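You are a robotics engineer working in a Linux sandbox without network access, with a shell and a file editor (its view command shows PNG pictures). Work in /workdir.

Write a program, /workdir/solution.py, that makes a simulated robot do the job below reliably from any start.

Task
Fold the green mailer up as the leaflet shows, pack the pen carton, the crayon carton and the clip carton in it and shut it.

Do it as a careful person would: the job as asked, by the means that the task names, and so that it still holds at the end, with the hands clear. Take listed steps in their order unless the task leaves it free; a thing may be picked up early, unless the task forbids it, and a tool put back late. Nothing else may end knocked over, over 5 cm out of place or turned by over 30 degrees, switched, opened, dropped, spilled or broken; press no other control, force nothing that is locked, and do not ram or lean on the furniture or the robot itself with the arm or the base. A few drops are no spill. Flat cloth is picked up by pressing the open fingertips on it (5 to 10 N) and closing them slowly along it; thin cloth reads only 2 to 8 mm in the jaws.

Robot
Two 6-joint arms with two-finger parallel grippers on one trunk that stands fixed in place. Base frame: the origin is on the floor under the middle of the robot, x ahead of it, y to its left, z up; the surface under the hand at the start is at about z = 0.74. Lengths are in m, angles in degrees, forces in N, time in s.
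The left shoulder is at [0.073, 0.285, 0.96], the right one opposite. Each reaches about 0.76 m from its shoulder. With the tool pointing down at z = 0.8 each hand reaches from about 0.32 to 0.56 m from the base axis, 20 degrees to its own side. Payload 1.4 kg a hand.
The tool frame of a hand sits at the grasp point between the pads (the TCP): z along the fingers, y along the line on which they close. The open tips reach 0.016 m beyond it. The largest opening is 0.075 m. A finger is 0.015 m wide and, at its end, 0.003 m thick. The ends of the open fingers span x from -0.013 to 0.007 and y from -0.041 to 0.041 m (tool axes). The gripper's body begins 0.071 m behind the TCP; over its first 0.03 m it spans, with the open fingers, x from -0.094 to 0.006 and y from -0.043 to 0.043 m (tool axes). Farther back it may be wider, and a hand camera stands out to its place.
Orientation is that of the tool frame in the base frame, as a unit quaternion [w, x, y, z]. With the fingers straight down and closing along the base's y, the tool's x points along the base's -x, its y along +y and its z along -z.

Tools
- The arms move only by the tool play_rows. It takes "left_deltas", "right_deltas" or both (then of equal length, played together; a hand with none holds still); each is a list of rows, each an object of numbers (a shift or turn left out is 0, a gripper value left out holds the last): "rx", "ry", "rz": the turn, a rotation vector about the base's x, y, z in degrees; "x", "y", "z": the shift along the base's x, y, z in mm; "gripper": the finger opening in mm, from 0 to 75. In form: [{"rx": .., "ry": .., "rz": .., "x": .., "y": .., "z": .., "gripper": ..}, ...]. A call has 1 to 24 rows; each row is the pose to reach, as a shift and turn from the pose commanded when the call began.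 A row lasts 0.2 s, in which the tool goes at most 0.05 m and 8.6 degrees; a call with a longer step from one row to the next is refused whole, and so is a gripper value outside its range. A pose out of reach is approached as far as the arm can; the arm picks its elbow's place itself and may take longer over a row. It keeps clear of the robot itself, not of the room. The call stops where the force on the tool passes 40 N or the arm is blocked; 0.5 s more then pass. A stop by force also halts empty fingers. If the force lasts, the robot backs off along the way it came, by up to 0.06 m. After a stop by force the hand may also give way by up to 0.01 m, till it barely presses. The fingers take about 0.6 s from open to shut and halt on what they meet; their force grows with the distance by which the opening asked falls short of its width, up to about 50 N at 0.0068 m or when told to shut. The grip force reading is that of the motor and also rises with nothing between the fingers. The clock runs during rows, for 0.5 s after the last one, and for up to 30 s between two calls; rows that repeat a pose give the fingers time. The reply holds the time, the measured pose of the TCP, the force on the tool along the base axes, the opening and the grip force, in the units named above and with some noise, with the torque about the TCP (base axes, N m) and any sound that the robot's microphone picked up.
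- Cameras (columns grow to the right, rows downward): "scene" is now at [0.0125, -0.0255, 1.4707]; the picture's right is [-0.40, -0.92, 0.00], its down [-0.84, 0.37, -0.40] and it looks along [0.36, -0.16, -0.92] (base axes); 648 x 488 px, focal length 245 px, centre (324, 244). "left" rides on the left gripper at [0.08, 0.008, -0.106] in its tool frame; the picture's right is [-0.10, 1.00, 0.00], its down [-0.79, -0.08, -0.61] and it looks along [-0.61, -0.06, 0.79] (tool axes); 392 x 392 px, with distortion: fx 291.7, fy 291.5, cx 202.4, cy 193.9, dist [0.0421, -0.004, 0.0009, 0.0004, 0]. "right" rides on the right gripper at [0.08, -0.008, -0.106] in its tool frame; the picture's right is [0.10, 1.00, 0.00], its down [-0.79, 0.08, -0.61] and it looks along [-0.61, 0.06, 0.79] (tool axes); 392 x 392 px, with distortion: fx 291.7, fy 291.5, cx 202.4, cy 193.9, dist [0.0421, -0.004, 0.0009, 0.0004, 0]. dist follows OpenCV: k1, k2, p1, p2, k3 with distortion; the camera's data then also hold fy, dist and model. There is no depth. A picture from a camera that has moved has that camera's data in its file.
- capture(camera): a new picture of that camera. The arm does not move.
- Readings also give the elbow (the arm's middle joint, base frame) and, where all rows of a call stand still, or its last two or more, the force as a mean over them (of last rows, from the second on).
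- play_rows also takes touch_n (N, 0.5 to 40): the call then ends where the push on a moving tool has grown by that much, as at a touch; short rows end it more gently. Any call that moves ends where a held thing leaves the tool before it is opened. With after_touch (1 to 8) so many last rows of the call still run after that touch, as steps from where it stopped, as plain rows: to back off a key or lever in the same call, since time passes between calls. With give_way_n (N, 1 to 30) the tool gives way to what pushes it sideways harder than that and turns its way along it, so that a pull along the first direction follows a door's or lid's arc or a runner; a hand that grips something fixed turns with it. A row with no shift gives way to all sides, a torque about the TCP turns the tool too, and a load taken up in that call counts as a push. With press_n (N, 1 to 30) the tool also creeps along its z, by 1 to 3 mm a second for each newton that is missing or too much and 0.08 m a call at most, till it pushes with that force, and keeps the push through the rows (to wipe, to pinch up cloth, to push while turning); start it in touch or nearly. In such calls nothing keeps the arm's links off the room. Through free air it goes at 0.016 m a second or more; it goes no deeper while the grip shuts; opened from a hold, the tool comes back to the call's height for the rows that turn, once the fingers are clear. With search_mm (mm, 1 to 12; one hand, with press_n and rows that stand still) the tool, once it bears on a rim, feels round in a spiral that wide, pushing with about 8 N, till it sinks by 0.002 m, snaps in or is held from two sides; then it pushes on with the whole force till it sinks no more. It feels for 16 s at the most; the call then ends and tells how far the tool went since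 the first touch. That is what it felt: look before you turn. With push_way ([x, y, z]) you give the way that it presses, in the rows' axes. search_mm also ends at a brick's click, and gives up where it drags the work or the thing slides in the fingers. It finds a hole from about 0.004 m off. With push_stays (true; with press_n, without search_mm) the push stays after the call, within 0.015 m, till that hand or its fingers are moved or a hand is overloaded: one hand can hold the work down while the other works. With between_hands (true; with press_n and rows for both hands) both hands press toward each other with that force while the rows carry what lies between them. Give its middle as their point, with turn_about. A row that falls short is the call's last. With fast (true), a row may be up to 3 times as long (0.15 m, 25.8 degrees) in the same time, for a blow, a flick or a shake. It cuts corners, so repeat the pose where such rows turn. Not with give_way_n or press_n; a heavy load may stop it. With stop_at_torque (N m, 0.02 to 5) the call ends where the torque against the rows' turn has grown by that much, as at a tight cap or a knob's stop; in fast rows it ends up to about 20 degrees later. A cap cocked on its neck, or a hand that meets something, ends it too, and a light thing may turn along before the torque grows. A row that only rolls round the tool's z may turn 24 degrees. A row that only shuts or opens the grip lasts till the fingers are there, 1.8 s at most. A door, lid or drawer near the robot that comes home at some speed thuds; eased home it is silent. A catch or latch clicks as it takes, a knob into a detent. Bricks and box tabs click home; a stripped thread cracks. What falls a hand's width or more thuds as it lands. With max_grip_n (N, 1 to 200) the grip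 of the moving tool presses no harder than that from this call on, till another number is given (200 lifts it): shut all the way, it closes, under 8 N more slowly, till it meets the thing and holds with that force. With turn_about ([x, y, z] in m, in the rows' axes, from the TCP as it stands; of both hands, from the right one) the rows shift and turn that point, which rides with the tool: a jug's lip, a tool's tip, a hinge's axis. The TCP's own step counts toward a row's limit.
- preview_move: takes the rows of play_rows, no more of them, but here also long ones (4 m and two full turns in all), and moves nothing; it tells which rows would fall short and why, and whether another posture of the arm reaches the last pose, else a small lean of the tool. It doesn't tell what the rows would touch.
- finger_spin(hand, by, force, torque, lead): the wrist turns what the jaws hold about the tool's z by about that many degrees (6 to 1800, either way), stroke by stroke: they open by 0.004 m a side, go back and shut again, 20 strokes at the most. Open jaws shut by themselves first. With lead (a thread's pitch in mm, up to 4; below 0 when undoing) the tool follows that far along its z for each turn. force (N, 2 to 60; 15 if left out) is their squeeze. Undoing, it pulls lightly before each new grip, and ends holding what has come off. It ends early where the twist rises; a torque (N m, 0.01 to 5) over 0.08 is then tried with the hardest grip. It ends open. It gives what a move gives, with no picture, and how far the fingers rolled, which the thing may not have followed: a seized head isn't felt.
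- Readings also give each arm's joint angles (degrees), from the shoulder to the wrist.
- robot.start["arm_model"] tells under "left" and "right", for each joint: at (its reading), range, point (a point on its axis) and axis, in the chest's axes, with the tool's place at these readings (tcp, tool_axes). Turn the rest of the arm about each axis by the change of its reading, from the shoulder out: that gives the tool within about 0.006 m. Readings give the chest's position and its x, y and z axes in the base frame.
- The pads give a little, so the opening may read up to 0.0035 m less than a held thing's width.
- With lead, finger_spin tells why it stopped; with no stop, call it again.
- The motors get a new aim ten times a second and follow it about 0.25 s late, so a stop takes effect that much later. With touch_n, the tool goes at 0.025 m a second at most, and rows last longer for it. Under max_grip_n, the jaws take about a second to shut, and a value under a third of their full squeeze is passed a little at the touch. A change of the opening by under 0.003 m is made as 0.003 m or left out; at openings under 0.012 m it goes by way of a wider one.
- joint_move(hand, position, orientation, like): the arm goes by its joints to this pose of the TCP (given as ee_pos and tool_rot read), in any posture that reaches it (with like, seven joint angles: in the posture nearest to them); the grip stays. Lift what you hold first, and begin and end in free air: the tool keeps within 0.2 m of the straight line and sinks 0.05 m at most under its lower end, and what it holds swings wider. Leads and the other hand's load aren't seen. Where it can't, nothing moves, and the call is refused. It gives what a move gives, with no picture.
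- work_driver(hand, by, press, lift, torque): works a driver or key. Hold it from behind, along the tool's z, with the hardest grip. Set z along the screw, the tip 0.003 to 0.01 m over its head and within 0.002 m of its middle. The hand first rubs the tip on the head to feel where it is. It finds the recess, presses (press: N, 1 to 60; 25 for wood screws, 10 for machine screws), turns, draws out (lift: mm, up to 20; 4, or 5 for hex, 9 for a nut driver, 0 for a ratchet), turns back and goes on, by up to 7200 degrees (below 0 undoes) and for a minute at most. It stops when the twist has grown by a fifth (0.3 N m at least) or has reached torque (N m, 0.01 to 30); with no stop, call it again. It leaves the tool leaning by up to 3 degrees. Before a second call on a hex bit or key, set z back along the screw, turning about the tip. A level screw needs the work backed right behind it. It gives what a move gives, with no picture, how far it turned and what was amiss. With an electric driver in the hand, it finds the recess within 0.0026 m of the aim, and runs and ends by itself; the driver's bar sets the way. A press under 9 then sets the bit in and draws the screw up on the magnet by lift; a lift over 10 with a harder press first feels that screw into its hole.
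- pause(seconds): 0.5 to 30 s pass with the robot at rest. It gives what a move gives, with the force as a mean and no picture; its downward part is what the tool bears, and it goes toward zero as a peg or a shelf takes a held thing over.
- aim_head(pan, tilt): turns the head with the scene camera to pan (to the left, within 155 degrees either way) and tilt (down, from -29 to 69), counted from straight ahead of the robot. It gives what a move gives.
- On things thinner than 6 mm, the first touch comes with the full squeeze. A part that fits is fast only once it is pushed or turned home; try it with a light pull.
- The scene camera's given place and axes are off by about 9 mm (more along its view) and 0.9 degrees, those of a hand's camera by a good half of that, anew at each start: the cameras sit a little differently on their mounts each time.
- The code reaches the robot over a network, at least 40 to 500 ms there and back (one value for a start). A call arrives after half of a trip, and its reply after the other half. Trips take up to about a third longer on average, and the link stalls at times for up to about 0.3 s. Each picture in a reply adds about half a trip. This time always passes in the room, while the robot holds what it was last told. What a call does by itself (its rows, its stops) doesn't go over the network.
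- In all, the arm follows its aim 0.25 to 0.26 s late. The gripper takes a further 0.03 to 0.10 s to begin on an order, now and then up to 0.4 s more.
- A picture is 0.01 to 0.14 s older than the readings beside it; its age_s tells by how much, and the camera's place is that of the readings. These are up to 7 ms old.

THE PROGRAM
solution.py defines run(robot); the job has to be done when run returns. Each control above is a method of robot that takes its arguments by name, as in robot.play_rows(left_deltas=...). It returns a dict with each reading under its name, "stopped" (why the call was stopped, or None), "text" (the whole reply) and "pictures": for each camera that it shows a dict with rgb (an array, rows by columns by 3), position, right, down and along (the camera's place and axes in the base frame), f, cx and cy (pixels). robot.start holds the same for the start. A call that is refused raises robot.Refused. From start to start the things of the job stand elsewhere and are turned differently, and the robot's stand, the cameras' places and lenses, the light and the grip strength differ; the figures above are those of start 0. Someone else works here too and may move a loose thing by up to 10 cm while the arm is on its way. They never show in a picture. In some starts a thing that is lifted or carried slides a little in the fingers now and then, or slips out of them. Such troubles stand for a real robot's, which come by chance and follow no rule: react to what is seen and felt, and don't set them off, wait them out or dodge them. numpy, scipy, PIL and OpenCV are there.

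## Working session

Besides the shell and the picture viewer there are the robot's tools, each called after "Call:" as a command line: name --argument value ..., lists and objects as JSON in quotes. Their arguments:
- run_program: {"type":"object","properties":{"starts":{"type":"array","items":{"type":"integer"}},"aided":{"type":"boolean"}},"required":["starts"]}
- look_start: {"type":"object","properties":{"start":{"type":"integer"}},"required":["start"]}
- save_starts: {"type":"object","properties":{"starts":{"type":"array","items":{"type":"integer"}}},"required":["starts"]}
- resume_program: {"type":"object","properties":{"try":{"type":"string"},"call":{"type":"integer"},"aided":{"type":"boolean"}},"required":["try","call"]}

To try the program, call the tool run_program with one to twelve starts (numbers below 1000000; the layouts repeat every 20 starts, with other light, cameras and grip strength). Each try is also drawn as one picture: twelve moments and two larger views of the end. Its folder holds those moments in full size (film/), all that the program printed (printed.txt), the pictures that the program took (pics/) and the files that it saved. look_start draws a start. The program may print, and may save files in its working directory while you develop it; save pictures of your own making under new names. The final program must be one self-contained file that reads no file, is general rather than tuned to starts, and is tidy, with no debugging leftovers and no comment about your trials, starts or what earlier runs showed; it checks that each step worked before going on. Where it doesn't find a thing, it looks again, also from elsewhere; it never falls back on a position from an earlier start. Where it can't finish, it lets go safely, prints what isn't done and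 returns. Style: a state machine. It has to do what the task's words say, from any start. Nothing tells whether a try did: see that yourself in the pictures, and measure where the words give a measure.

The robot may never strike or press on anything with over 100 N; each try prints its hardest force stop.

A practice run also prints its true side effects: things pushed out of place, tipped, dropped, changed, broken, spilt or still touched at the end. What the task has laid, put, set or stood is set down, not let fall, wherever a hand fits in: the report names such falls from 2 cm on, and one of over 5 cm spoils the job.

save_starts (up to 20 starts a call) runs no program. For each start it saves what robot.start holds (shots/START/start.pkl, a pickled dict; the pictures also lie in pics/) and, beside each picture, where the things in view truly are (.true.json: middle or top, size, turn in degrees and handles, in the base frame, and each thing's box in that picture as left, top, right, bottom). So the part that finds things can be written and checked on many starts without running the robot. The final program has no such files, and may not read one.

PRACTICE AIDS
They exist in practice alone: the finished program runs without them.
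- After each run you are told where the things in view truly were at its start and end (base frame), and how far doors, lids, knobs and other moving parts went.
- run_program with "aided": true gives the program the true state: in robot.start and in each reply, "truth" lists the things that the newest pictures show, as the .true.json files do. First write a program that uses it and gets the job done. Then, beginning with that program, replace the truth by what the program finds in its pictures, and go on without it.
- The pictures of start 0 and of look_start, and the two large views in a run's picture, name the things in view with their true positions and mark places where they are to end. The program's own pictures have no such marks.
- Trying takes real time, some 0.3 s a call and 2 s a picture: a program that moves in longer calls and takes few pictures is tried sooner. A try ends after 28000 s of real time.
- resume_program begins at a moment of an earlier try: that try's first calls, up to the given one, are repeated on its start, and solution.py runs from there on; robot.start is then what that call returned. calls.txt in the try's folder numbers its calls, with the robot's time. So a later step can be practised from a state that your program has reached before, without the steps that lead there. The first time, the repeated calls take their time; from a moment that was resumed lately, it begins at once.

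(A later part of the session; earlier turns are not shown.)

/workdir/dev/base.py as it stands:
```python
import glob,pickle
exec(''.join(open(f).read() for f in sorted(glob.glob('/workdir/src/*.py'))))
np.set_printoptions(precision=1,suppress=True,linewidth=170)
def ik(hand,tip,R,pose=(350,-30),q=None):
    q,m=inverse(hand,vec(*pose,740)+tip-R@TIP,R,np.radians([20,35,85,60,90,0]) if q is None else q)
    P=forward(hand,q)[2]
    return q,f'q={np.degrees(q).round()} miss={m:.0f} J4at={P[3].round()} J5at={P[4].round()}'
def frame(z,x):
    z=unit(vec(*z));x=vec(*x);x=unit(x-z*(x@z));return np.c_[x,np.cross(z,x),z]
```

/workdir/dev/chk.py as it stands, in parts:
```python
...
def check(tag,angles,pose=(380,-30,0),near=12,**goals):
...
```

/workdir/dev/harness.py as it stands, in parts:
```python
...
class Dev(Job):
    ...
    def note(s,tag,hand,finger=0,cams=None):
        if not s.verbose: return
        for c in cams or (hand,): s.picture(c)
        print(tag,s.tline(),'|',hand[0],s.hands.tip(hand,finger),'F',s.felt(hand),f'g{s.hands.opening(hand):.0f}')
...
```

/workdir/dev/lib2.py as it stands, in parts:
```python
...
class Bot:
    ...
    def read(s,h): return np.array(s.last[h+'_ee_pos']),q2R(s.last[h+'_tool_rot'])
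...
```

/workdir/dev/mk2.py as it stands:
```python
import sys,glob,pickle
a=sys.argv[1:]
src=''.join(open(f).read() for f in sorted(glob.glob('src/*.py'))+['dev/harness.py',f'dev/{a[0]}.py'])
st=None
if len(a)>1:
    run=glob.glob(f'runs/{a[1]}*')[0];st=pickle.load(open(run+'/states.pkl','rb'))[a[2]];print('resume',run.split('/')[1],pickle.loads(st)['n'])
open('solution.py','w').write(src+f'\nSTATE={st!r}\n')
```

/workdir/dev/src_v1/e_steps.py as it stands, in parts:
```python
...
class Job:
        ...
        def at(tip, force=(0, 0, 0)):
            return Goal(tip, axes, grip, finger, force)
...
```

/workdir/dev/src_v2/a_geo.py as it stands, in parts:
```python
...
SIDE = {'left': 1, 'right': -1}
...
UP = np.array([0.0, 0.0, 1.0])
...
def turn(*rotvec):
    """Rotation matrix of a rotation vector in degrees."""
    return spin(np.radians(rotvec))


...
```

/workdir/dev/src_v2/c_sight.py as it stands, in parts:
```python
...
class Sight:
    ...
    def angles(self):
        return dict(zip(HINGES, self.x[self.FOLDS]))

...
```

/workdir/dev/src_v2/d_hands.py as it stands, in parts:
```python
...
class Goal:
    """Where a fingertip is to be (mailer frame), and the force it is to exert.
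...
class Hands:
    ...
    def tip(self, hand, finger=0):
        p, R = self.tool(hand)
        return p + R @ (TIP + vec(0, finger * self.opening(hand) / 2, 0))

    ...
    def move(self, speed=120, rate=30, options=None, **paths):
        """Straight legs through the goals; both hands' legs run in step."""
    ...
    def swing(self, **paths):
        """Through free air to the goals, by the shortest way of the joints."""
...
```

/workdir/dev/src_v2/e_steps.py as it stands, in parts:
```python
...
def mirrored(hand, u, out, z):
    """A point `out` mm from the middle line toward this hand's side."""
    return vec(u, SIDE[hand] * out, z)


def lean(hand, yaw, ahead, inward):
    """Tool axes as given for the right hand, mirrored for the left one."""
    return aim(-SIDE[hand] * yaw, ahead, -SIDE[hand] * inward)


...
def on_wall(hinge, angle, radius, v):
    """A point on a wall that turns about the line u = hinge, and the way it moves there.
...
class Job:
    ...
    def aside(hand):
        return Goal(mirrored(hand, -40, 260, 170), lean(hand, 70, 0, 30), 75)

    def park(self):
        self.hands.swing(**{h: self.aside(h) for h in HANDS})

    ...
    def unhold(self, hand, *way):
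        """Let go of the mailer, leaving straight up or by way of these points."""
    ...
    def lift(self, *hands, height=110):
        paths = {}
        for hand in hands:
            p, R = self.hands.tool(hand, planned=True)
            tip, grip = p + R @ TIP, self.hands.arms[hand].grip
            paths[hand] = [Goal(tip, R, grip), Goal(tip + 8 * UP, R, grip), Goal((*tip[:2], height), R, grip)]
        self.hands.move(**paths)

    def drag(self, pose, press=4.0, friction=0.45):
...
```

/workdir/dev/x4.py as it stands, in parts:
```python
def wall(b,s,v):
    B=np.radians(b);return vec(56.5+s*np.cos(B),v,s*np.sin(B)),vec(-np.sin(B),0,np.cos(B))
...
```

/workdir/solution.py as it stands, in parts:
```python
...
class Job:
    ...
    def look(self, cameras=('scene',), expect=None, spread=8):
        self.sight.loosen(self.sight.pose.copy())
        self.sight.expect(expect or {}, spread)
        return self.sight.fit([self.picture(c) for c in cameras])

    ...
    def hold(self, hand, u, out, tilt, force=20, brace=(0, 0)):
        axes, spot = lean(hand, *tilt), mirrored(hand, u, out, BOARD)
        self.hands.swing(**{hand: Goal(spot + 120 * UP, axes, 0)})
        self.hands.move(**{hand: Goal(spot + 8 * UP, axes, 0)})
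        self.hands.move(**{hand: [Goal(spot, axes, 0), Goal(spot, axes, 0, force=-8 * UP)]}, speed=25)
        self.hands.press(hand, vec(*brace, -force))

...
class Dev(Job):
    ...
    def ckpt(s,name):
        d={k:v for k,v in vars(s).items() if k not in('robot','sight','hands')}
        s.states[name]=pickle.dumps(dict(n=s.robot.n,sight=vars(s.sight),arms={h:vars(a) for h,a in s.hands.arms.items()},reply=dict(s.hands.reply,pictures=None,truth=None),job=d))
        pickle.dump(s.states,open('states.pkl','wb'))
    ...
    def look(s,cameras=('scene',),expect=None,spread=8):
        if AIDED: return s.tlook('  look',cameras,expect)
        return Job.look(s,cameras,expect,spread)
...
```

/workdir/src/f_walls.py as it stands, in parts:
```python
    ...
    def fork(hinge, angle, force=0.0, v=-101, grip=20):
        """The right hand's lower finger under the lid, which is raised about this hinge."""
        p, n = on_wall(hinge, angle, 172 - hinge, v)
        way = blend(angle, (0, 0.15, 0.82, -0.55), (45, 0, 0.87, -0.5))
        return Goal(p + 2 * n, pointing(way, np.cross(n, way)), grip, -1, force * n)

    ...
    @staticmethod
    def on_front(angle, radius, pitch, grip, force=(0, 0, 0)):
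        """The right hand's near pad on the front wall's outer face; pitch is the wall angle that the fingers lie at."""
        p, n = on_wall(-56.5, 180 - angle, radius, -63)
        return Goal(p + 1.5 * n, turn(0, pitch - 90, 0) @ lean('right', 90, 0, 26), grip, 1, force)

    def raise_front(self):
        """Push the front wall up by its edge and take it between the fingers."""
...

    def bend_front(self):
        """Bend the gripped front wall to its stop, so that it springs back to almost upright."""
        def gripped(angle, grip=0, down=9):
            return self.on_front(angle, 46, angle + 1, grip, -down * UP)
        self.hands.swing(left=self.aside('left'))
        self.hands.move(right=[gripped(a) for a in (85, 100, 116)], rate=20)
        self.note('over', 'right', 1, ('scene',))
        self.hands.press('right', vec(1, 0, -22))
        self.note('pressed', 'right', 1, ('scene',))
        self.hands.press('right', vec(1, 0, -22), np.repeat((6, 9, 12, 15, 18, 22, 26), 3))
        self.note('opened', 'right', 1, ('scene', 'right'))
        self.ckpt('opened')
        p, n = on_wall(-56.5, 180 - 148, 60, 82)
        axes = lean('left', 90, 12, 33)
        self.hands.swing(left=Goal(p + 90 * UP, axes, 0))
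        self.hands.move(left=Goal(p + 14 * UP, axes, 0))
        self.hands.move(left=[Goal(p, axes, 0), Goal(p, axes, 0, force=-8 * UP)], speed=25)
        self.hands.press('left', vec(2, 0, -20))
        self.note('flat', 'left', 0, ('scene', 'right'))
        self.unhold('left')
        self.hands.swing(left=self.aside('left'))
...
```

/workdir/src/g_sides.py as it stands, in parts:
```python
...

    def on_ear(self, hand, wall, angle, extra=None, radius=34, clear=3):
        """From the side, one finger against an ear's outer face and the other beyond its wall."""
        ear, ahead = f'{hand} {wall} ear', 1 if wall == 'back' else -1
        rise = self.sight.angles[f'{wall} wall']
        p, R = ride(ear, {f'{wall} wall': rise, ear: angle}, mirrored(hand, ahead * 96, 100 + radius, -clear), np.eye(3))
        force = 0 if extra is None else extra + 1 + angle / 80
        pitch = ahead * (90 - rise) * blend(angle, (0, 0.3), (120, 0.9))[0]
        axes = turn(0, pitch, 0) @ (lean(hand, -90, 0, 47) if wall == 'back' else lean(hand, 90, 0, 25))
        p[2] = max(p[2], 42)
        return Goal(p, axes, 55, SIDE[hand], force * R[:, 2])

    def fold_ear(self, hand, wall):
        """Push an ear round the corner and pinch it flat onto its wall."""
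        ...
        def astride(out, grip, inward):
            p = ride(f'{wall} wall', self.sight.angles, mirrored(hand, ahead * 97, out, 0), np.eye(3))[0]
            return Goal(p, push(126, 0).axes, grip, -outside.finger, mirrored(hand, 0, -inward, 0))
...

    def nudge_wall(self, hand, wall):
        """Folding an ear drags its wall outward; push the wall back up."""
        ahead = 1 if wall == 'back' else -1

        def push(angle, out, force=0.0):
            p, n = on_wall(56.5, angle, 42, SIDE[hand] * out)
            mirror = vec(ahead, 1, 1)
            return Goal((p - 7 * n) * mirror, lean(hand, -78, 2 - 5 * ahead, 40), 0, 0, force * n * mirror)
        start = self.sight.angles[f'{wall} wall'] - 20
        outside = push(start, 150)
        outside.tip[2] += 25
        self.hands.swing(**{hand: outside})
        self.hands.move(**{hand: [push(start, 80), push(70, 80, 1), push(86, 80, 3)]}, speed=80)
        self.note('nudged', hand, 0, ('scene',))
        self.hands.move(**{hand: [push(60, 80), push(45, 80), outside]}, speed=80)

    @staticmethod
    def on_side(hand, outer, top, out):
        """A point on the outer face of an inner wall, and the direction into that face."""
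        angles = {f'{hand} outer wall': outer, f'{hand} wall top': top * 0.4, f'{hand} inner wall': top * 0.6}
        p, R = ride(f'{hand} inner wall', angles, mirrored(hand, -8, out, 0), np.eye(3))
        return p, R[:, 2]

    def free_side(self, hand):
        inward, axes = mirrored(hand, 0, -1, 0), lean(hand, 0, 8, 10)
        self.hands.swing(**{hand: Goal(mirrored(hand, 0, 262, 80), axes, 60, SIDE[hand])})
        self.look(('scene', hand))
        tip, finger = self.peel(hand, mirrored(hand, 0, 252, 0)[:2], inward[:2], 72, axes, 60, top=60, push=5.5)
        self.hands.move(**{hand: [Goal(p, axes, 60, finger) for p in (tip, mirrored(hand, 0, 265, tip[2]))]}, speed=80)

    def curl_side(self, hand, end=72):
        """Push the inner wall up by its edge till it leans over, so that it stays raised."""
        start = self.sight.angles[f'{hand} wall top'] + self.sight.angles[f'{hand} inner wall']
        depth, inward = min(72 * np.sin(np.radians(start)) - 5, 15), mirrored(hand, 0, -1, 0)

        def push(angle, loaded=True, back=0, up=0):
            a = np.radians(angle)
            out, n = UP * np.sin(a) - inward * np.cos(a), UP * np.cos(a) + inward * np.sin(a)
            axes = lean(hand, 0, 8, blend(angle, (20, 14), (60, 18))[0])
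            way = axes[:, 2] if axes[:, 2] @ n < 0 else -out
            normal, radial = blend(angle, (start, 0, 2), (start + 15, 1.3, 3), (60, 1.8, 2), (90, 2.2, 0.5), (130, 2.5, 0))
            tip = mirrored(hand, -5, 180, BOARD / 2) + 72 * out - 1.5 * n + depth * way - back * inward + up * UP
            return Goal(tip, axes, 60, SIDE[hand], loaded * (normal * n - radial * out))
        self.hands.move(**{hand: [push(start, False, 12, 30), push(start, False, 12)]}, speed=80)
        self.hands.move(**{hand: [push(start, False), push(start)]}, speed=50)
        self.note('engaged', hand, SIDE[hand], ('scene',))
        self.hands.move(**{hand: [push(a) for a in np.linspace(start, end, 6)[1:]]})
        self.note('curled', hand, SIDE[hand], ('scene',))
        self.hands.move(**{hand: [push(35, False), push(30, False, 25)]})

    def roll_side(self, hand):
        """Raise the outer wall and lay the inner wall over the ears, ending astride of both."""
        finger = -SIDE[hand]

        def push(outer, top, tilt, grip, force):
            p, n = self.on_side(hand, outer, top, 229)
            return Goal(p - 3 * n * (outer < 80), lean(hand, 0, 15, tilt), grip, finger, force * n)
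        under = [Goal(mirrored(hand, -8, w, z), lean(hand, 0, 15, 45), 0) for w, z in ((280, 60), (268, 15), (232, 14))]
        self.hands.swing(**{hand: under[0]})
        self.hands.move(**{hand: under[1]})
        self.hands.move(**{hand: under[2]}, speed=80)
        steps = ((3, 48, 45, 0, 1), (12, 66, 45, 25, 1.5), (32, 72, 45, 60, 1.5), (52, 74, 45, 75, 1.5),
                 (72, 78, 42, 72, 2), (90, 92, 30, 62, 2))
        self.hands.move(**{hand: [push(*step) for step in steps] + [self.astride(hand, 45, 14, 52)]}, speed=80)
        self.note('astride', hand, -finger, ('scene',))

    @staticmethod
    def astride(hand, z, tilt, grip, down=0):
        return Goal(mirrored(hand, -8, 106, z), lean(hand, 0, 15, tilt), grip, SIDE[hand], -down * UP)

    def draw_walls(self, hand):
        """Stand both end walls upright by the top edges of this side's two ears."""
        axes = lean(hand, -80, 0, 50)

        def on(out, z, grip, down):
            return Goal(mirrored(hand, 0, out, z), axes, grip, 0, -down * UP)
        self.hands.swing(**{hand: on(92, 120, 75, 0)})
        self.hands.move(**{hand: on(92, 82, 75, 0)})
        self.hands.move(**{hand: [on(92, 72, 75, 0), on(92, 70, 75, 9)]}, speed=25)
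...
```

View /workdir/start0/pics/000_scene.png

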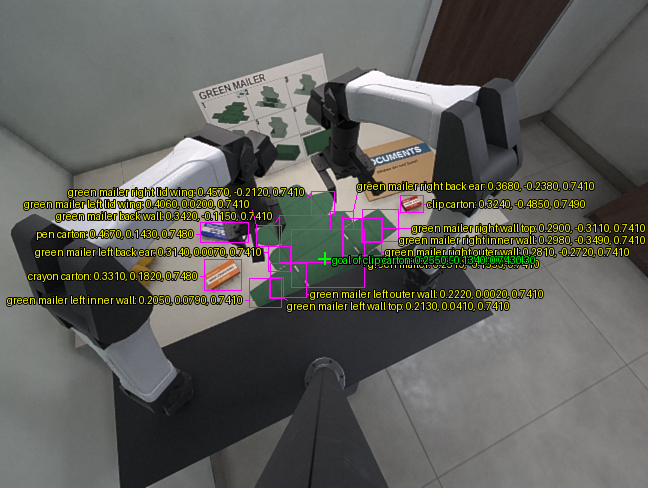

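```bash
cd /workdir; python3 - <<'E'
import re
s=open('src/g_sides.py').read()
old=open('runs/046_start8/solution.py').read()
a=old.index("    def on_ear(self");b=old.index("    @staticmethod\n    def on_side")
i=s.index("    def on_ear(self");j=s.index("    def nudge_wall")
s=s[:i]+old[a:b]+s[j:]
open('src/g_sides.py','w').write(s)
E
cat > dev/w1.py <<'E'
def job(j):
    H=j.hands
    j.hold('left',0,45,(80,5,25),18,(0,-2));j.look()
    j.fold_ear('right','front');j.look(('scene','right'),{'right front ear':72})
    j.free_side('right');j.look(('scene','right'));j.ckpt('freed')
    j.roll_side('right');j.ckpt('astride')
E
cat dev/z8.py dev/z7.py | head -60; grep -n "astride" runs/04[69]*/printed.txt | head; sed -n 1,60p runs/049*/printed.txt | cut -c1-200; python3 dev/mk2.py w1 040 front
```

```text
def job(j):
    H=j.hands
    for w in ('front','back'): j.nudge_wall('right',w);j.lift('right',height=150)
    H.swing(right=Goal(mirrored('right', -8, 280, 120), lean('right', 0, 15, 45), 0))
    j.unhold('left');j.look(('scene',),{'front wall':70,'back wall':70});j.ckpt('nudged')
    j.draw_walls('left');j.ckpt('drawn')
def job(j):
    H=j.hands
    for h in ('left','right'):
        o=OTHER[h]
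        j.hold(o,0,45,(80,5,25),20,(0,2*SIDE[h]));j.look()
        for w in ('front','back'):
            j.verbose=False;j.fold_ear(h,w);j.verbose=True;j.look(('scene',h),{f'{h} {w} ear':72})
        if h=='left': j.unhold(o);j.park()
    j.ckpt('ears')
    j.free_side('right');j.look(('scene','right'),{'right wall top':4,'right inner wall':27});j.ckpt('freed')
    j.roll_side('right');j.unhold('left');j.ckpt('astride')
    j.look(('scene',),{'right outer wall':90,'right wall top':16,'right inner wall':95})
    j.draw_walls('left');j.ckpt('drawn')
runs/046_start8/printed.txt:13:astride bw=58 fw=58 lbe=70 lfe=71 rbe=118 rfe=116 riw=43 row=103 rwt=50 @391,-47,4 | r [ -5.6 -98.7  54.1] F [ 1.6  1.9 -8.5] g52
runs/049_start8/printed.txt:2:astride bw=68 fw=67 lbe=70 lfe=71 rbe=109 rfe=109 riw=48 rlw=20 row=96 rwt=60 @391,-45,5 | r [  -6.3 -103.8   50.2] F [ 0.8  0.8 -4.9] g52
  look bw=75 fw=72 lbe=70 lfe=71 lid=-14 rfe=75 riw=15 @391,-45,5 | est [383.  -32.7   6.7] 0.7 rbe~73 rwt~4 rlw~21
astride bw=68 fw=67 lbe=70 lfe=71 rbe=109 rfe=109 riw=48 rlw=20 row=96 rwt=60 @391,-45,5 | r [  -6.3 -103.8   50.2] F [ 0.8  0.8 -4.9] g52
pinch42 bw=67 fw=67 lbe=70 lfe=71 rbe=88 rfe=88 riw=77 rlw=20 row=88 rwt=56 @391,-45,5 | r [ -6.7 -83.7  46.9] F [ 0.7  0.5 -4.1] g42
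  !! 262 {'stopped in row 4 (right hand)': 'the held thing left the tool; the commanded pose is now the measured one'}
TROUBLE a move was broken off: stopped in row 4 (right hand): the held thing left the tool; the commanded pose is now the measured one
resume 040_start8 166
```

```bash
cd /workdir; python3 - <<'E'
s=open('src/f_walls.py').read()
s=s.replace('''    def on_front(angle, radius, pitch, grip, force=(0, 0, 0)):
        """The right hand's near pad on the front wall's outer face; pitch is the wall angle that the fingers lie at."""
        p, n = on_wall(-56.5, 180 - angle, radius, -63)
        return Goal(p + 1.5 * n, turn(0, pitch - 90, 0) @ lean('right', 90, 0, 26), grip, 1, force)''','''    def on_front(angle, radius, pitch, grip, force=(0, 0, 0), hand='right'):
        """A hand's near pad on the front wall's outer face; pitch is the wall angle that the fingers lie at."""
        p, n = on_wall(-56.5, 180 - angle, radius, 63 * SIDE[hand])
        return Goal(p + 1.5 * n, turn(0, pitch - 90, 0) @ lean(hand, 90, 0, 26), grip, -SIDE[hand], force)''')
open('src/f_walls.py','w').write(s)
E
cat > dev/w1.py <<'E'
def job(j):
    H=j.hands
    j.hold('left',0,45,(80,5,25),18,(0,-2));j.look()
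    j.verbose=False
    j.fold_ear('right','front');j.look(('scene','right'),{'right front ear':72})
    j.free_side('right');j.look(('scene','right'));j.ckpt('freed');j.verbose=True
    j.roll_side('right');j.unhold('left');j.look();j.ckpt('astride')
    a=j.sight.angles['front wall']
    def fw(a,r,g,F=(0,0,0),off=0):
        G=j.on_front(a,r,max(a,70),g,F,'left');G.tip[0]-=off;return G
    H.swing(left=fw(a,120,40,off=18));H.move(left=fw(a,46,40,off=18),speed=60)
    H.move(left=[fw(a,46,12,off=4),fw(a,46,0,(0,0,-4))],speed=25);j.note('gripped','left',-1,('scene',));j.ckpt('gripped')
    H.move(left=fw(76,46,0,(0,0,-7)));j.note('76','left',-1,('scene',))
    for z,t,g in ((38,7,42),(32,0,26)):
        try: H.move(right=j.astride('right',z,t,g),speed=40)
        except Trouble as e: print(e)
        j.note(f'p{g}','right',-1,('scene',))
    for a in (76,81,85,89,93):
        H.move(left=fw(a,46,0,(0,0,-7)));j.note(f'w{a}','left',-1,('scene',))
        for g in (14,0,0):
            try: H.move(right=[j.astride('right',30,0,g)]*3,speed=40)
            except Trouble as e: print(e)
        j.note(f' pinch','right',-1,('scene','right'))
        try: H.move(right=[j.astride('right',30,0,26)]*3,speed=40)
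        except Trouble as e: print(e)
        j.note(f' open','right',-1,('scene',))
E
cat > dev/k12.py <<'E'
exec(open('dev/chk.py').read())
A={'front wall':70,'back wall':68,'lid':-12,'right lid wing':20,'right front ear':90,'right outer wall':90,'right wall top':60,'right inner wall':80}
for a in(66,80,93):
    check(a,dict(A,**{'front wall':a}),(385,-35,4),near=4,left=Job.on_front(a,46,max(a,70),0,(0,0,-7),'left'),right=Job.astride('right',32,0,26))
E
python3 dev/k12.py; python3 dev/mk2.py w1 040 front
```

```text
66: [l robot33 f+1>fw:0 f-1>fw:0 tip+1>fw:0 tip-1>fw:0] [r f+1>riw:0 f-1>row:1 f-1>rwt:2 tip+1>riw:1 tip-1>row:1] gap 82/82 (corner-rail)
80: [l f+1>fw:0 f-1>fw:0 tip+1>fw:0 tip-1>fw:0] [r f+1>riw:0 f-1>row:1 f-1>rwt:2 tip+1>riw:1 tip-1>row:1] gap 64/64 (corner-rail)
93: [l f+1>fw:0 f-1>fw:0 tip+1>fw:0 tip-1>fw:0] [r f+1>riw:0 f-1>row:1 f-1>rwt:2 tip+1>riw:1 tip-1>row:1] gap 54/54 (corner-rail)
resume 040_start8 166
```

Call:
resume_program --try "040_start8" --call 166 --aided true

```text
start 8: the program ran to its end; ended at 339 s after 91 calls; force stops 0; side effects: pen mailer front is still touched; pen mailer right front ear is still touched; picture: runs/063_start8/film.png
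truly, at the start (base frame, m): green mailer middle [0.373, -0.047, 0.741], turned -86.0 degrees; pen carton middle [0.566, 0.187, 0.748], turned -64.0 degrees; green mailer inside top [0.377, -0.047, 0.743], turned -86.0 degrees; crayon carton middle [0.404, 0.281, 0.748], turned -97.0 degrees; clip carton middle [0.422, -0.38, 0.749], turned -116.0 degrees; green mailer right front ear middle [0.291, -0.179, 0.741], turned to -0.0 degrees (shut 90.0, open 0.0); green mailer front wall middle [0.28, -0.054, 0.741], turned to 0.0 degrees (shut 90.0, open 0.0); green mailer right outer wall middle [0.383, -0.187, 0.741], turned to -0.0 degrees (shut 90.0, open 0.0); green mailer right wall top middle [0.386, -0.226, 0.741], turned to 0.0 degrees (shut 90.0, open 0.0); green mailer right inner wall middle [0.389, -0.265, 0.741], turned to 0.0 degrees (shut 90.0, open 0.0); green mailer right back ear middle [0.473, -0.165, 0.741], turned to 0.0 degrees (shut 90.0, open 0.0); green mailer back wall middle [0.466, -0.04, 0.741], turned to -0.0 degrees (shut 90.0, open 0.0); green mailer left front ear middle [0.272, 0.071, 0.741], turned to -0.0 degrees (shut 90.0, open 0.0); green mailer left outer wall middle [0.363, 0.093, 0.741], turned to -0.0 degrees (shut 90.0, open 0.0); green mailer right lid wing middle [0.565, -0.152, 0.741], turned to 0.0 degrees (shut 90.0, open 0.0); green mailer left back ear middle [0.455, 0.085, 0.741], turned to 0.0 degrees (shut 90.0, open 0.0)
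truly, at the end (base frame, m): green mailer middle [0.389, -0.044, 0.742], turned -87.0 degrees; green mailer inside top [0.393, -0.044, 0.743], turned -87.0 degrees; crayon carton middle [0.404, 0.281, 0.748], turned -97.0 degrees; clip carton middle [0.422, -0.38, 0.749], turned -116.0 degrees; green mailer right front ear middle [0.361, -0.16, 0.776], turned to 55.4 degrees (shut 90.0, open 0.0); green mailer left front ear middle [0.326, 0.078, 0.777], turned to -0.5 degrees (shut 90.0, open 0.0); green mailer right outer wall middle [0.397, -0.184, 0.742], turned to 0.0 degrees (shut 90.0, open 0.0); green mailer front wall middle [0.334, -0.047, 0.778], turned to 92.5 degrees (shut 90.0, open 0.0); green mailer right inner wall middle [0.399, -0.222, 0.784], turned to 19.2 degrees (shut 90.0, open 0.0); green mailer right back ear middle [0.465, -0.165, 0.774], turned to -0.8 degrees (shut 90.0, open 0.0); green mailer right wall top middle [0.399, -0.221, 0.745], turned to 71.5 degrees (shut 90.0, open 0.0); green mailer left outer wall middle [0.38, 0.096, 0.742], turned to 0.2 degrees (shut 90.0, open 0.0); green mailer back wall middle [0.458, -0.04, 0.776], turned to 69.6 degrees (shut 90.0, open 0.0); green mailer left wall top middle [0.378, 0.135, 0.742], turned to -0.0 degrees (shut 90.0, open 0.0); green mailer left back ear middle [0.45, 0.085, 0.774], turned to -0.9 degrees (shut 90.0, open 0.0); green mailer right lid wing middle [0.5, -0.155, 0.86], turned to 19.9 degrees (shut 90.0, open 0.0)
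truly, parts that move: green mailer right front ear turns from 90 (shut) to 0 (open) degrees: -0 at the start, -0.6 to 141.2 on the way, 55.4 at the end; green mailer front wall turns from 90 (shut) to 0 (open) degrees: 0 at the start, 0 to 92.5 on the way, 92.5 at the end; green mailer right outer wall turns from 90 (shut) to 0 (open) degrees: -0 at the start, -0 to 2.2 on the way, 0 at the end; green mailer right wall top turns from 90 (shut) to 0 (open) degrees: 0 at the start, 0 to 123.6 on the way, 71.5 at the end; green mailer right inner wall turns from 90 (shut) to 0 (open) degrees: 0 at the start, 0 to 41.6 on the way, 19.2 at the end; green mailer right back ear turns from 90 (shut) to 0 (open) degrees: 0 at the start, -1 to 0 on the way, -0.8 at the end; green mailer back wall turns from 90 (shut) to 0 (open) degrees: -0 at the start, -0 to 70.1 on the way, 69.6 at the end; green mailer left front ear turns from 90 (shut) to 0 (open) degrees: -0 at the start, -0.6 to -0 on the way, -0.5 at the end
bw=70 fw=60 lid=-14 rfe=72 @391,-47,4 | est [383.3 -34.6   6. ] 0.78 tf~-3 rlw~21
  look bw=70 fw=60 lid=-14 rfe=72 @391,-47,4 | est [383.3 -34.7   6. ] 0.78 tf~-3 llw~3 rlw~21
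  look bw=70 fw=60 lid=-14 rfe=72 riw=16 rwt=3 @391,-47,4 | est [383.4 -35.2   6. ] 0.73 tf~-3 llw~3 rlw~22
astride bw=70 fw=60 rfe=83 riw=36 rlw=20 row=2 rwt=113 @391,-47,4 | r [  -5.8 -110.9   44.8] F [ 0.1  1.5 -3. ] g53
  look bw=70 fw=60 lid=-14 rfe=81 riw=35 rlw=20 rwt=114 @390,-45,4 | est [381.7 -32.6   6.4] 0.63 tf~-3
gripped bw=70 fw=68 rfe=81 riw=35 rlw=20 rwt=114 @390,-45,4 | l [-80.8  62.4  42. ] F [ 1.7 -2.4 -9.4] g2
76 bw=70 fw=75 rfe=80 riw=34 rlw=20 rwt=114 @389,-44,4 | l [-73.8  65.1  42.8] F [-0.2  0.7 -6.3] g2
p42 bw=70 fw=75 rfe=84 riw=34 rlw=20 rwt=119 @389,-44,4 | r [  -5.8 -108.4   40.7] F [ 0.2  0.7 -2.8] g44
p26 bw=70 fw=75 rfe=87 riw=34 rlw=20 rwt=124 @389,-44,4 | r [  -5.  -101.9   35.6] F [-0.1 -0.8 -1.5] g26
w76 bw=70 fw=75 rfe=87 riw=34 rlw=20 rwt=124 @389,-44,4 | l [-73.4  65.1  42.9] F [-0.1  0.4 -6.8] g2
 pinch bw=70 fw=75 rfe=71 riw=19 rlw=20 rwt=72 @389,-44,4 | r [  -5.5 -105.2   29.4] F [ 0.1  0.1 -0.3] g0
 open bw=70 fw=75 rfe=69 riw=19 rlw=20 rwt=72 @389,-44,4 | r [  -6.6 -107.7   29.6] F [-0.2  0.2 -0.3] g26
w81 bw=70 fw=81 rfe=67 riw=19 rlw=20 rwt=72 @389,-44,3 | l [-69.2  65.7  43.5] F [-0.1  0.4 -6.1] g2
 pinch bw=70 fw=81 rfe=67 riw=19 rlw=20 rwt=72 @388,-44,3 | r [  -6.5 -106.4   28.8] F [-0.   0.2  0.3] g0
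 open bw=70 fw=81 rfe=58 riw=19 rlw=20 rwt=72 @388,-44,3 | r [  -8.2 -106.5   30.1] F [-0.1  0.  -0. ] g26
w85 bw=70 fw=84 rfe=58 riw=19 rlw=20 rwt=72 @388,-44,3 | l [-66.1  65.8  43.9] F [-0.5  1.  -4.6] g2
 pinch bw=70 fw=84 rfe=58 riw=19 rlw=20 rwt=72 @388,-44,3 | r [  -8.9 -106.5   29. ] F [ 0.4  0.1 -0.1] g0
 open bw=70 fw=84 rfe=56 riw=19 rlw=20 rwt=72 @388,-44,3 | r [  -6.8 -105.8   30.6] F [ 0.2  0.1 -1.6] g26
w89 bw=70 fw=88 rfe=56 riw=19 rlw=20 rwt=72 @389,-44,3 | l [-62.7  66.1  43.9] F [-0.5  1.1 -3.9] g2
 pinch bw=70 fw=89 rfe=56 riw=19 rlw=20 rwt=72 @389,-44,3 | r [ -10.  -106.5   28.9] F [-0.2 -0.1  2. ] g0
 open bw=70 fw=89 rfe=56 riw=19 rlw=20 rwt=72 @389,-44,3 | r [  -6.8 -106.7   30.9] F [-0.3  0.1 -0.3] g26
w93 bw=70 fw=92 rfe=56 riw=19 rlw=20 rwt=72 @389,-44,3 | l [-59.2  66.3  43.7] F [-0.5  1.4 -3.1] g2
 pinch bw=70 fw=92 rfe=56 riw=19 rlw=20 rwt=72 @389,-44,3 | r [ -10.6 -106.    28.6] F [-0.  -0.1  1.8] g0
 open bw=70 fw=92 rfe=55 riw=19 rlw=20 rwt=72 @389,-44,3 | r [  -8.3 -107.9   30.1] F [-0.4  0.1  0.8] g26
```

```bash
cd /workdir; python3 - <<'E'
s=open('src/g_sides.py').read()
i=s.index("    def curl_side");j=s.index("    @staticmethod\n    def astride")
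s=s[:i]+'''    def roll_side(self, hand):
        """Raise the outer wall and lay the inner wall over the ears, ending astride of both."""
        finger, axes = -SIDE[hand], lean(hand, 0, 15, 48)

        def raising(angle, radius, force):
            c, s = np.cos(np.radians(angle)), np.sin(np.radians(angle))
            return Goal(mirrored(hand, -8, 103.4 + radius * c + 3 * s, 1.5 + radius * s - 3 * c), axes, 0, finger,
                        mirrored(hand, 0, -force * s, force * c))

        def folding(top, out, tilt, grip, force):
            p, n = self.on_side(hand, 92, top, out)
            return Goal(p, lean(hand, 0, 15, tilt), grip, finger, force * n)
        under = [Goal(mirrored(hand, -8, w, z), axes, 0, 0, mirrored(hand, 0, -force, 0))
                 for w, z, force in ((280, 60, 0), (268, 13, 0), (240, 8, 0), (189, 7, 2.5))]
        self.hands.swing(**{hand: under[0]})
        self.hands.move(**{hand: under[1]})
        self.hands.move(**{hand: under[2:]}, speed=60)
        self.note('under', hand, finger, ('scene',))
        self.hands.move(**{hand: [raising(20, 80, 2), raising(40, 72, 2)]}, speed=60)
        self.note('40', hand, finger, ('scene',))
        self.hands.move(**{hand: [raising(60, 68, 2), raising(76, 68, 2), raising(90, 68, 2)]}, speed=80)
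        self.note('up', hand, finger, ('scene',))
        self.hands.move(**{hand: [folding(40, 195, 48, 25, 1.5), folding(60, 222, 48, 55, 1.5), folding(75, 229, 42, 70, 2)]}, speed=80)
        self.note('75', hand, finger, ('scene',))
        self.hands.move(**{hand: [folding(92, 229, 30, 62, 2), self.astride(hand, 45, 14, 52)]}, speed=80)
        self.note('astride', hand, -finger, ('scene',))

'''+s[j:]
open('src/g_sides.py','w').write(s)
s=open('dev/w1.py').read()
i=s.index("    j.hold(");k=s.index("    j.roll_side")
s=s[:i]+s[k:]
s=s.replace("j.ckpt('astride')","j.ckpt('astride')\n    if j.sight.angles['right outer wall']<60: return")
open('dev/w1.py','w').write(s)
E
python3 dev/mk2.py w1 063 freed
```

```text
resume 063_start8 190
```

Call:
resume_program --try "063_start8" --call 190 --aided true

```text
start 8: the program ran to its end; ended at 297 s after 14 calls; force stops 0; side effects: none; picture: runs/064_start8/film.png
truly, at the start (base frame, m): green mailer middle [0.373, -0.047, 0.741], turned -86.0 degrees; pen carton middle [0.566, 0.187, 0.748], turned -64.0 degrees; green mailer inside top [0.377, -0.047, 0.743], turned -86.0 degrees; crayon carton middle [0.404, 0.281, 0.748], turned -97.0 degrees; clip carton middle [0.422, -0.38, 0.749], turned -116.0 degrees; green mailer right front ear middle [0.291, -0.179, 0.741], turned to -0.0 degrees (shut 90.0, open 0.0); green mailer front wall middle [0.28, -0.054, 0.741], turned to 0.0 degrees (shut 90.0, open 0.0); green mailer right outer wall middle [0.383, -0.187, 0.741], turned to -0.0 degrees (shut 90.0, open 0.0); green mailer right wall top middle [0.386, -0.226, 0.741], turned to 0.0 degrees (shut 90.0, open 0.0); green mailer right inner wall middle [0.389, -0.265, 0.741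], turned to 0.0 degrees (shut 90.0, open 0.0); green mailer right back ear middle [0.473, -0.165, 0.741], turned to 0.0 degrees (shut 90.0, open 0.0); green mailer back wall middle [0.466, -0.04, 0.741], turned to -0.0 degrees (shut 90.0, open 0.0); green mailer left front ear middle [0.272, 0.071, 0.741], turned to -0.0 degrees (shut 90.0, open 0.0); green mailer left outer wall middle [0.363, 0.093, 0.741], turned to -0.0 degrees (shut 90.0, open 0.0); green mailer right lid wing middle [0.565, -0.152, 0.741], turned to 0.0 degrees (shut 90.0, open 0.0); green mailer left back ear middle [0.455, 0.085, 0.741], turned to 0.0 degrees (shut 90.0, open 0.0)
truly, at the end (base frame, m): green mailer middle [0.394, -0.037, 0.741], turned -85.0 degrees; pen carton middle [0.566, 0.187, 0.748], turned -64.0 degrees; green mailer inside top [0.398, -0.037, 0.743], turned -85.0 degrees; crayon carton middle [0.404, 0.281, 0.748], turned -97.0 degrees; clip carton middle [0.422, -0.38, 0.749], turned -116.0 degrees; green mailer right front ear middle [0.35, -0.149, 0.784], turned to 72.1 degrees (shut 90.0, open 0.0); green mailer right outer wall middle [0.406, -0.177, 0.742], turned to 0.4 degrees (shut 90.0, open 0.0); green mailer right back ear middle [0.473, -0.156, 0.774], turned to -0.7 degrees (shut 90.0, open 0.0); green mailer right wall top middle [0.409, -0.215, 0.745], turned to 46.4 degrees (shut 90.0, open 0.0); green mailer right inner wall middle [0.41, -0.233, 0.779], turned to 17.7 degrees (shut 90.0, open 0.0); green mailer front wall middle [0.32, -0.044, 0.773], turned to 59.9 degrees (shut 90.0, open 0.0); green mailer lid middle [0.507, -0.028, 0.855], turned to -13.6 degrees (shut 90.0, open 0.0); green mailer back wall middle [0.463, -0.032, 0.776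], turned to 69.5 degrees (shut 90.0, open 0.0); green mailer left lid wing middle [0.496, 0.091, 0.855], turned to 0.2 degrees (shut 90.0, open 0.0); green mailer right lid wing middle [0.508, -0.146, 0.86], turned to 19.9 degrees (shut 90.0, open 0.0); green mailer left back ear middle [0.452, 0.093, 0.774], turned to -0.9 degrees (shut 90.0, open 0.0)
truly, parts that move: green mailer right front ear turns from 90 (shut) to 0 (open) degrees: -0 at the start, -0.6 to 141.2 on the way, 72.1 at the end; green mailer front wall turns from 90 (shut) to 0 (open) degrees: 0 at the start, 0 to 71.3 on the way, 59.9 at the end; green mailer right outer wall turns from 90 (shut) to 0 (open) degrees: -0 at the start, -0 to 2.5 on the way, 0.4 at the end; green mailer right wall top turns from 90 (shut) to 0 (open) degrees: 0 at the start, 0 to 48.7 on the way, 46.4 at the end; green mailer right inner wall turns from 90 (shut) to 0 (open) degrees: 0 at the start, 0 to 41.6 on the way, 17.7 at the end; green mailer right back ear turns from 90 (shut) to 0 (open) degrees: 0 at the start, -1 to 0 on the way, -0.7 at the end; green mailer back wall turns from 90 (shut) to 0 (open) degrees: -0 at the start, -0 to 70.1 on the way, 69.5 at the end; green mailer left front ear turns from 90 (shut) to 0 (open) degrees: -0 at the start, -0.6 to -0 on the way, -0.5 at the end
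  look bw=70 fw=60 lid=-14 rfe=72 riw=18 rlw=20 rwt=46 @394,-37,5 | est [385.8 -25.4   6.9] 0.69 tf~-3 low~2
```

```bash
cd /workdir; python3 - <<'E'
s=open('src/f_walls.py').read()
i=s.index("    def bend_front")
s=s[:i]+'''    def bend_front(self):
        """Bend the gripped front wall well past upright, so that it stays raised."""
        def gripped(angle, grip=0, down=9):
            return self.on_front(angle, 46, angle + 1, grip, -down * UP)
        self.hands.swing(left=self.aside('left'))
        self.hands.move(right=[gripped(a) for a in (85, 100, 116, 126)], rate=20)
        self.note('over', 'right', 1, ('scene',))
        self.hands.move(right=[gripped(a, 0, 5) for a in (100, 76)], rate=20)
        self.hands.move(right=[gripped(74, 0, 0), gripped(74, 24, 0)])
        self.lift('right', height=120)
        self.park()
        self.look(('scene', 'left', 'right'), {'front wall': 68})
'''
open('src/f_walls.py','w').write(s)
s=open('dev/w1.py').read()
s=s.replace("    j.roll_side","""    j.verbose=True
    H.move(right=[j.fork(-56.5,6,grip=40),j.fork(-56.5,6,v=-190,grip=40)]);j.park();j.look()
    j.drag((385,-35,0));j.park();j.look();j.verbose=False
    j.raise_front();j.verbose=True;j.bend_front();j.ckpt('front')
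    j.hold('left',0,45,(80,5,25),18,(0,-2));j.look()
    j.verbose=False
    j.fold_ear('right','front');j.look(('scene','right'),{'right front ear':72})
    j.free_side('right');j.look(('scene','right'));j.verbose=True;j.ckpt('freed')
    j.roll_side""")
open('dev/w1.py','w').write(s)
E
python3 dev/mk2.py w1 039 creased
```

```text
resume 039_start8 84
```

Call:
resume_program --try "039_start8" --call 84 --aided true

```text
start 8: the program ran to its end; ended at 305 s after 139 calls; force stops 0; side effects: pen mailer front is still touched; pen mailer right side is still touched; pen mailer right inner is still touched; picture: runs/065_start8/film.png
truly, at the start (base frame, m): green mailer middle [0.373, -0.047, 0.741], turned -86.0 degrees; pen carton middle [0.566, 0.187, 0.748], turned -64.0 degrees; green mailer inside top [0.377, -0.047, 0.743], turned -86.0 degrees; crayon carton middle [0.404, 0.281, 0.748], turned -97.0 degrees; clip carton middle [0.422, -0.38, 0.749], turned -116.0 degrees; green mailer right front ear middle [0.291, -0.179, 0.741], turned to -0.0 degrees (shut 90.0, open 0.0); green mailer front wall middle [0.28, -0.054, 0.741], turned to 0.0 degrees (shut 90.0, open 0.0); green mailer right outer wall middle [0.383, -0.187, 0.741], turned to -0.0 degrees (shut 90.0, open 0.0); green mailer right wall top middle [0.386, -0.226, 0.741], turned to 0.0 degrees (shut 90.0, open 0.0); green mailer right inner wall middle [0.389, -0.265, 0.741], turned to 0.0 degrees (shut 90.0, open 0.0); green mailer right back ear middle [0.473, -0.165, 0.741], turned to 0.0 degrees (shut 90.0, open 0.0); green mailer back wall middle [0.466, -0.04, 0.741], turned to -0.0 degrees (shut 90.0, open 0.0); green mailer left front ear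 middle [0.272, 0.071, 0.741], turned to -0.0 degrees (shut 90.0, open 0.0); green mailer left outer wall middle [0.363, 0.093, 0.741], turned to -0.0 degrees (shut 90.0, open 0.0); green mailer right lid wing middle [0.565, -0.152, 0.741], turned to 0.0 degrees (shut 90.0, open 0.0); green mailer left back ear middle [0.455, 0.085, 0.741], turned to 0.0 degrees (shut 90.0, open 0.0)
truly, at the end (base frame, m): green mailer middle [0.41, -0.055, 0.741], turned -94.0 degrees; pen carton middle [0.566, 0.187, 0.748], turned -64.0 degrees; green mailer inside top [0.414, -0.056, 0.743], turned -94.0 degrees; crayon carton middle [0.404, 0.281, 0.748], turned -97.0 degrees; clip carton middle [0.422, -0.38, 0.749], turned -116.0 degrees; green mailer right wall top middle [0.404, -0.147, 0.817], turned to 11.0 degrees (shut 90.0, open 0.0); green mailer right inner wall middle [0.406, -0.114, 0.805], turned to 96.5 degrees (shut 90.0, open 0.0); green mailer right outer wall middle [0.403, -0.153, 0.778], turned to 98.2 degrees (shut 90.0, open 0.0); green mailer right front ear middle [0.353, -0.129, 0.778], turned to 154.3 degrees (shut 90.0, open 0.0); green mailer left front ear middle [0.357, 0.074, 0.776], turned to 0.1 degrees (shut 90.0, open 0.0); green mailer front wall middle [0.348, -0.051, 0.777], turned to 80.3 degrees (shut 90.0, open 0.0); green mailer left outer wall middle [0.42, 0.084, 0.742], turned to 0.2 degrees (shut 90.0, open 0.0); green mailer right back ear middle [0.493, -0.187, 0.742], turned to 0.6 degrees (shut 90.0, open 0.0); green mailer left wall top middle [0.423, 0.124, 0.742], turned to -0.0 degrees (shut 90.0, open 0.0); green mailer back wall middle [0.503, -0.062, 0.741], turned to 0.0 degrees (shut 90.0, open 0.0); green mailer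 left inner wall middle [0.426, 0.163, 0.742], turned to -0.0 degrees (shut 90.0, open 0.0)
truly, parts that move: green mailer right front ear turns from 90 (shut) to 0 (open) degrees: -0 at the start, -0 to 154.4 on the way, 154.3 at the end; green mailer front wall turns from 90 (shut) to 0 (open) degrees: 0 at the start, 0 to 125.4 on the way, 80.3 at the end; green mailer right outer wall turns from 90 (shut) to 0 (open) degrees: -0 at the start, -0 to 109.7 on the way, 98.2 at the end; green mailer right wall top turns from 90 (shut) to 0 (open) degrees: 0 at the start, -27 to 67.4 on the way, 11 at the end; green mailer right inner wall turns from 90 (shut) to 0 (open) degrees: 0 at the start, 0 to 129.8 on the way, 96.5 at the end; green mailer right back ear turns from 90 (shut) to 0 (open) degrees: 0 at the start, 0 to 0.6 on the way, 0.6 at the end; green mailer back wall turns from 90 (shut) to 0 (open) degrees: -0 at the start, -0.3 to 8.1 on the way, 0 at the end; green mailer left front ear turns from 90 (shut) to 0 (open) degrees: -0 at the start, -0 to 0.1 on the way, 0.1 at the end
10 rwt=15 @393,-52,-1 | r [ -13.  -185.1    8.3] F [ 0.6  2.4 -0.6] g0
40 fw=56 rfe=67 riw=14 row=41 rwt=7 @393,-52,-1 | r [  -7.4 -160.6   47.5] F [ 0.9  3.2 -0.9] g0
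up fw=56 rfe=91 riw=14 row=90 rwt=6 @393,-52,-1 | r [  -9.9 -103.9   69.5] F [-0.5  1.2 -0.5] g0
75 fw=55 rfe=120 riw=32 row=105 rwt=19 @393,-52,-1 | r [-11.1 -55.7  89.8] F [ 1.1  3.  -4.5] g70
astride fw=51 rfe=123 riw=36 row=108 rwt=62 @393,-52,-1 | r [ -8.5 -99.9  48.5] F [ 1.  -0.  -4.9] g53
  look fw=50 rfe=121 riw=33 row=108 rwt=66 @394,-52,-1 | est [386.7 -40.2   1.1] 0.73 rlw~19
gripped fw=52 rfe=125 riw=30 row=110 rwt=64 @407,-58,-2 tilt1 | l [-82.3  56.5  42.7] F [  2.2  -3.6 -13.5] g6
76 fw=72 rfe=146 riw=29 row=103 rwt=67 @403,-58,-3 | l [-68.7  57.8  48.5] F [-1.1  1.2 -6. ] g3
p42 fw=72 rfe=146 riw=43 row=103 rwt=58 @403,-58,-3 | r [ -1.8 -95.6  53.9] F [  2.3   0.6 -11.8] g45
p26 fw=70 rfe=144 riw=75 row=104 rwt=29 @403,-58,-3 | r [ -1.7 -93.1  59.7] F [  4.2  -0.2 -19.2] g36
w76 fw=70 rfe=144 riw=77 row=104 rwt=26 @403,-58,-3 | l [-68.9  58.2  48.1] F [-1.4  1.4 -5.4] g3
 pinch fw=70 rfe=142 riw=96 row=104 rwt=7 @404,-58,-3 | r [ -0.4 -95.2  60.3] F [  4.9  -1.3 -17.9] g33
 open fw=70 rfe=143 riw=97 row=104 rwt=6 @404,-57,-3 | r [ -1.4 -92.5  61.8] F [  5.2   0.7 -22.7] g33
w81 fw=71 rfe=144 riw=96 row=104 rwt=8 @406,-57,-3 | l [-65.8  60.7  47.4] F [-2.7  2.6 -1.4] g4
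 pinch fw=71 rfe=142 riw=125 row=103 rwt=-23 @407,-57,-3 | r [  1.7 -94.5  63.2] F [  5.   -0.8 -19.4] g28
 open fw=73 rfe=145 riw=104 row=102 @407,-57,-3 | r [  0.4 -92.7  63.5] F [  5.1   0.8 -22.8] g30
w85 fw=74 rfe=146 riw=101 row=102 rwt=5 @407,-57,-3 | l [-63.   60.9  47.9] F [-2.3  2.1 -0.9] g4
 pinch fw=74 rfe=144 riw=130 row=102 rwt=-27 @407,-56,-3 | r [  1.8 -95.4  64.1] F [  5.2  -0.5 -20.2] g27
 open fw=76 rfe=148 riw=104 row=101 rwt=3 @407,-56,-3 | r [  0.7 -94.1  64.3] F [  5.    1.  -22.3] g30
w89 fw=77 rfe=148 riw=100 row=100 rwt=6 @408,-56,-4 | l [-58.4  61.8  48.6] F [-2.4  2.1  0.3] g5
 pinch fw=76 rfe=147 riw=124 row=100 rwt=-20 @409,-56,-4 | r [  3.  -96.1  64.9] F [  5.3  -0.3 -20.7] g27
 open fw=78 rfe=151 riw=102 row=99 rwt=5 @409,-56,-4 | r [  1.9 -95.1  65.2] F [  5.    1.2 -23.1] g29
w93 fw=79 rfe=152 riw=98 row=99 rwt=9 @409,-56,-4 | l [-55.1  62.5  48.7] F [-2.   1.8  0.9] g5
 pinch fw=78 rfe=149 riw=123 row=99 rwt=-18 @410,-56,-4 | r [  3.8 -97.   65.5] F [  5.1  -0.2 -20.4] g26
 open fw=80 rfe=154 riw=96 row=98 rwt=11 @410,-55,-4 | r [  4.3 -95.9  64.5] F [  4.6   1.2 -21.4] g32
```

```bash
cd /workdir; python3 - <<'E'
s=open('src/g_sides.py').read()
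s=s.replace('''    def roll_side(self, hand):
        """Raise the outer wall and lay the inner wall over the ears, ending astride of both."""''','''    def raise_side(self, hand):
        """Get under the fold and raise the outer wall onto the ears."""''')
s=s.replace('''
        def folding(top, out, tilt, grip, force):
            p, n = self.on_side(hand, 92, top, out)
            return Goal(p, lean(hand, 0, 15, tilt), grip, finger, force * n)
''','')
s=s.replace('''        self.note('up', hand, finger, ('scene',))
        self.hands.move(**{hand: [folding(40''','''        self.note('up', hand, finger, ('scene',))

    def roll_side(self, hand):
        """Lay the inner wall over the ears, ending astride of it and the outer wall."""
        finger = -SIDE[hand]

        def folding(top, out, tilt, grip, force):
            p, n = self.on_side(hand, 90, top, out)
            return Goal(p, lean(hand, 0, 15, tilt), grip, finger, force * n)
        self.hands.move(**{hand: [folding(40''')
open('src/g_sides.py','w').write(s)
E
cat > dev/w2.py <<'E'
def job(j):
    H=j.hands
    j.unhold('left');j.look()
    a=j.sight.angles['front wall']
    def fw(a,r,g,F=(0,0,0),off=0):
        G=j.on_front(a,r,max(a,66),g,F,'left');G.tip[0]-=off;return G
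    G=fw(a,46,44,off=18);U=fw(a,46,44,off=18);U.tip-=70*U.axes[:,2]
    H.swing(left=U);H.move(left=G,speed=60)
    H.move(left=[fw(a,46,12,off=4),fw(a,46,0,(0,0,-4))],speed=25);H.move(left=fw(68,46,0,(0,0,-10)));j.look()
    j.raise_side('right')
    H.move(left=fw(92,46,0,(0,0,-10)));j.look();j.ckpt('up')
    j.roll_side('right');j.ckpt('astride')
    for z,t,g in ((38,7,42),(32,0,26)):
        try: H.move(right=j.astride('right',z,t,g),speed=40)
        except Trouble as e: print(e)
        j.note(f'p{g}','right',-1,('scene',))
    j.ckpt('p26')
    for a in (78,83,87,92):
        H.move(left=fw(a,46,0,(0,0,-9)));j.note(f'w{a}','left',-1,('scene',))
        for g in (14,0,0):
            try: H.move(right=[j.astride('right',30,0,g)]*3,speed=40)
            except Trouble as e: print(e)
        j.note(f' pinch','right',-1,('scene','right'))
        try: H.move(right=[j.astride('right',30,0,0,10)]*3,speed=40)
        except Trouble as e: print(e)
        j.note(f' down','right',-1,('scene',))
        try: H.move(right=[j.astride('right',30,0,0),j.astride('right',30,0,26),j.astride('right',30,0,26)],speed=40)
        except Trouble as e: print(e)
        j.note(f' open','right',-1,('scene',))
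E
python3 dev/mk2.py w2 065 freed
```

```text
resume 065_start8 148
```

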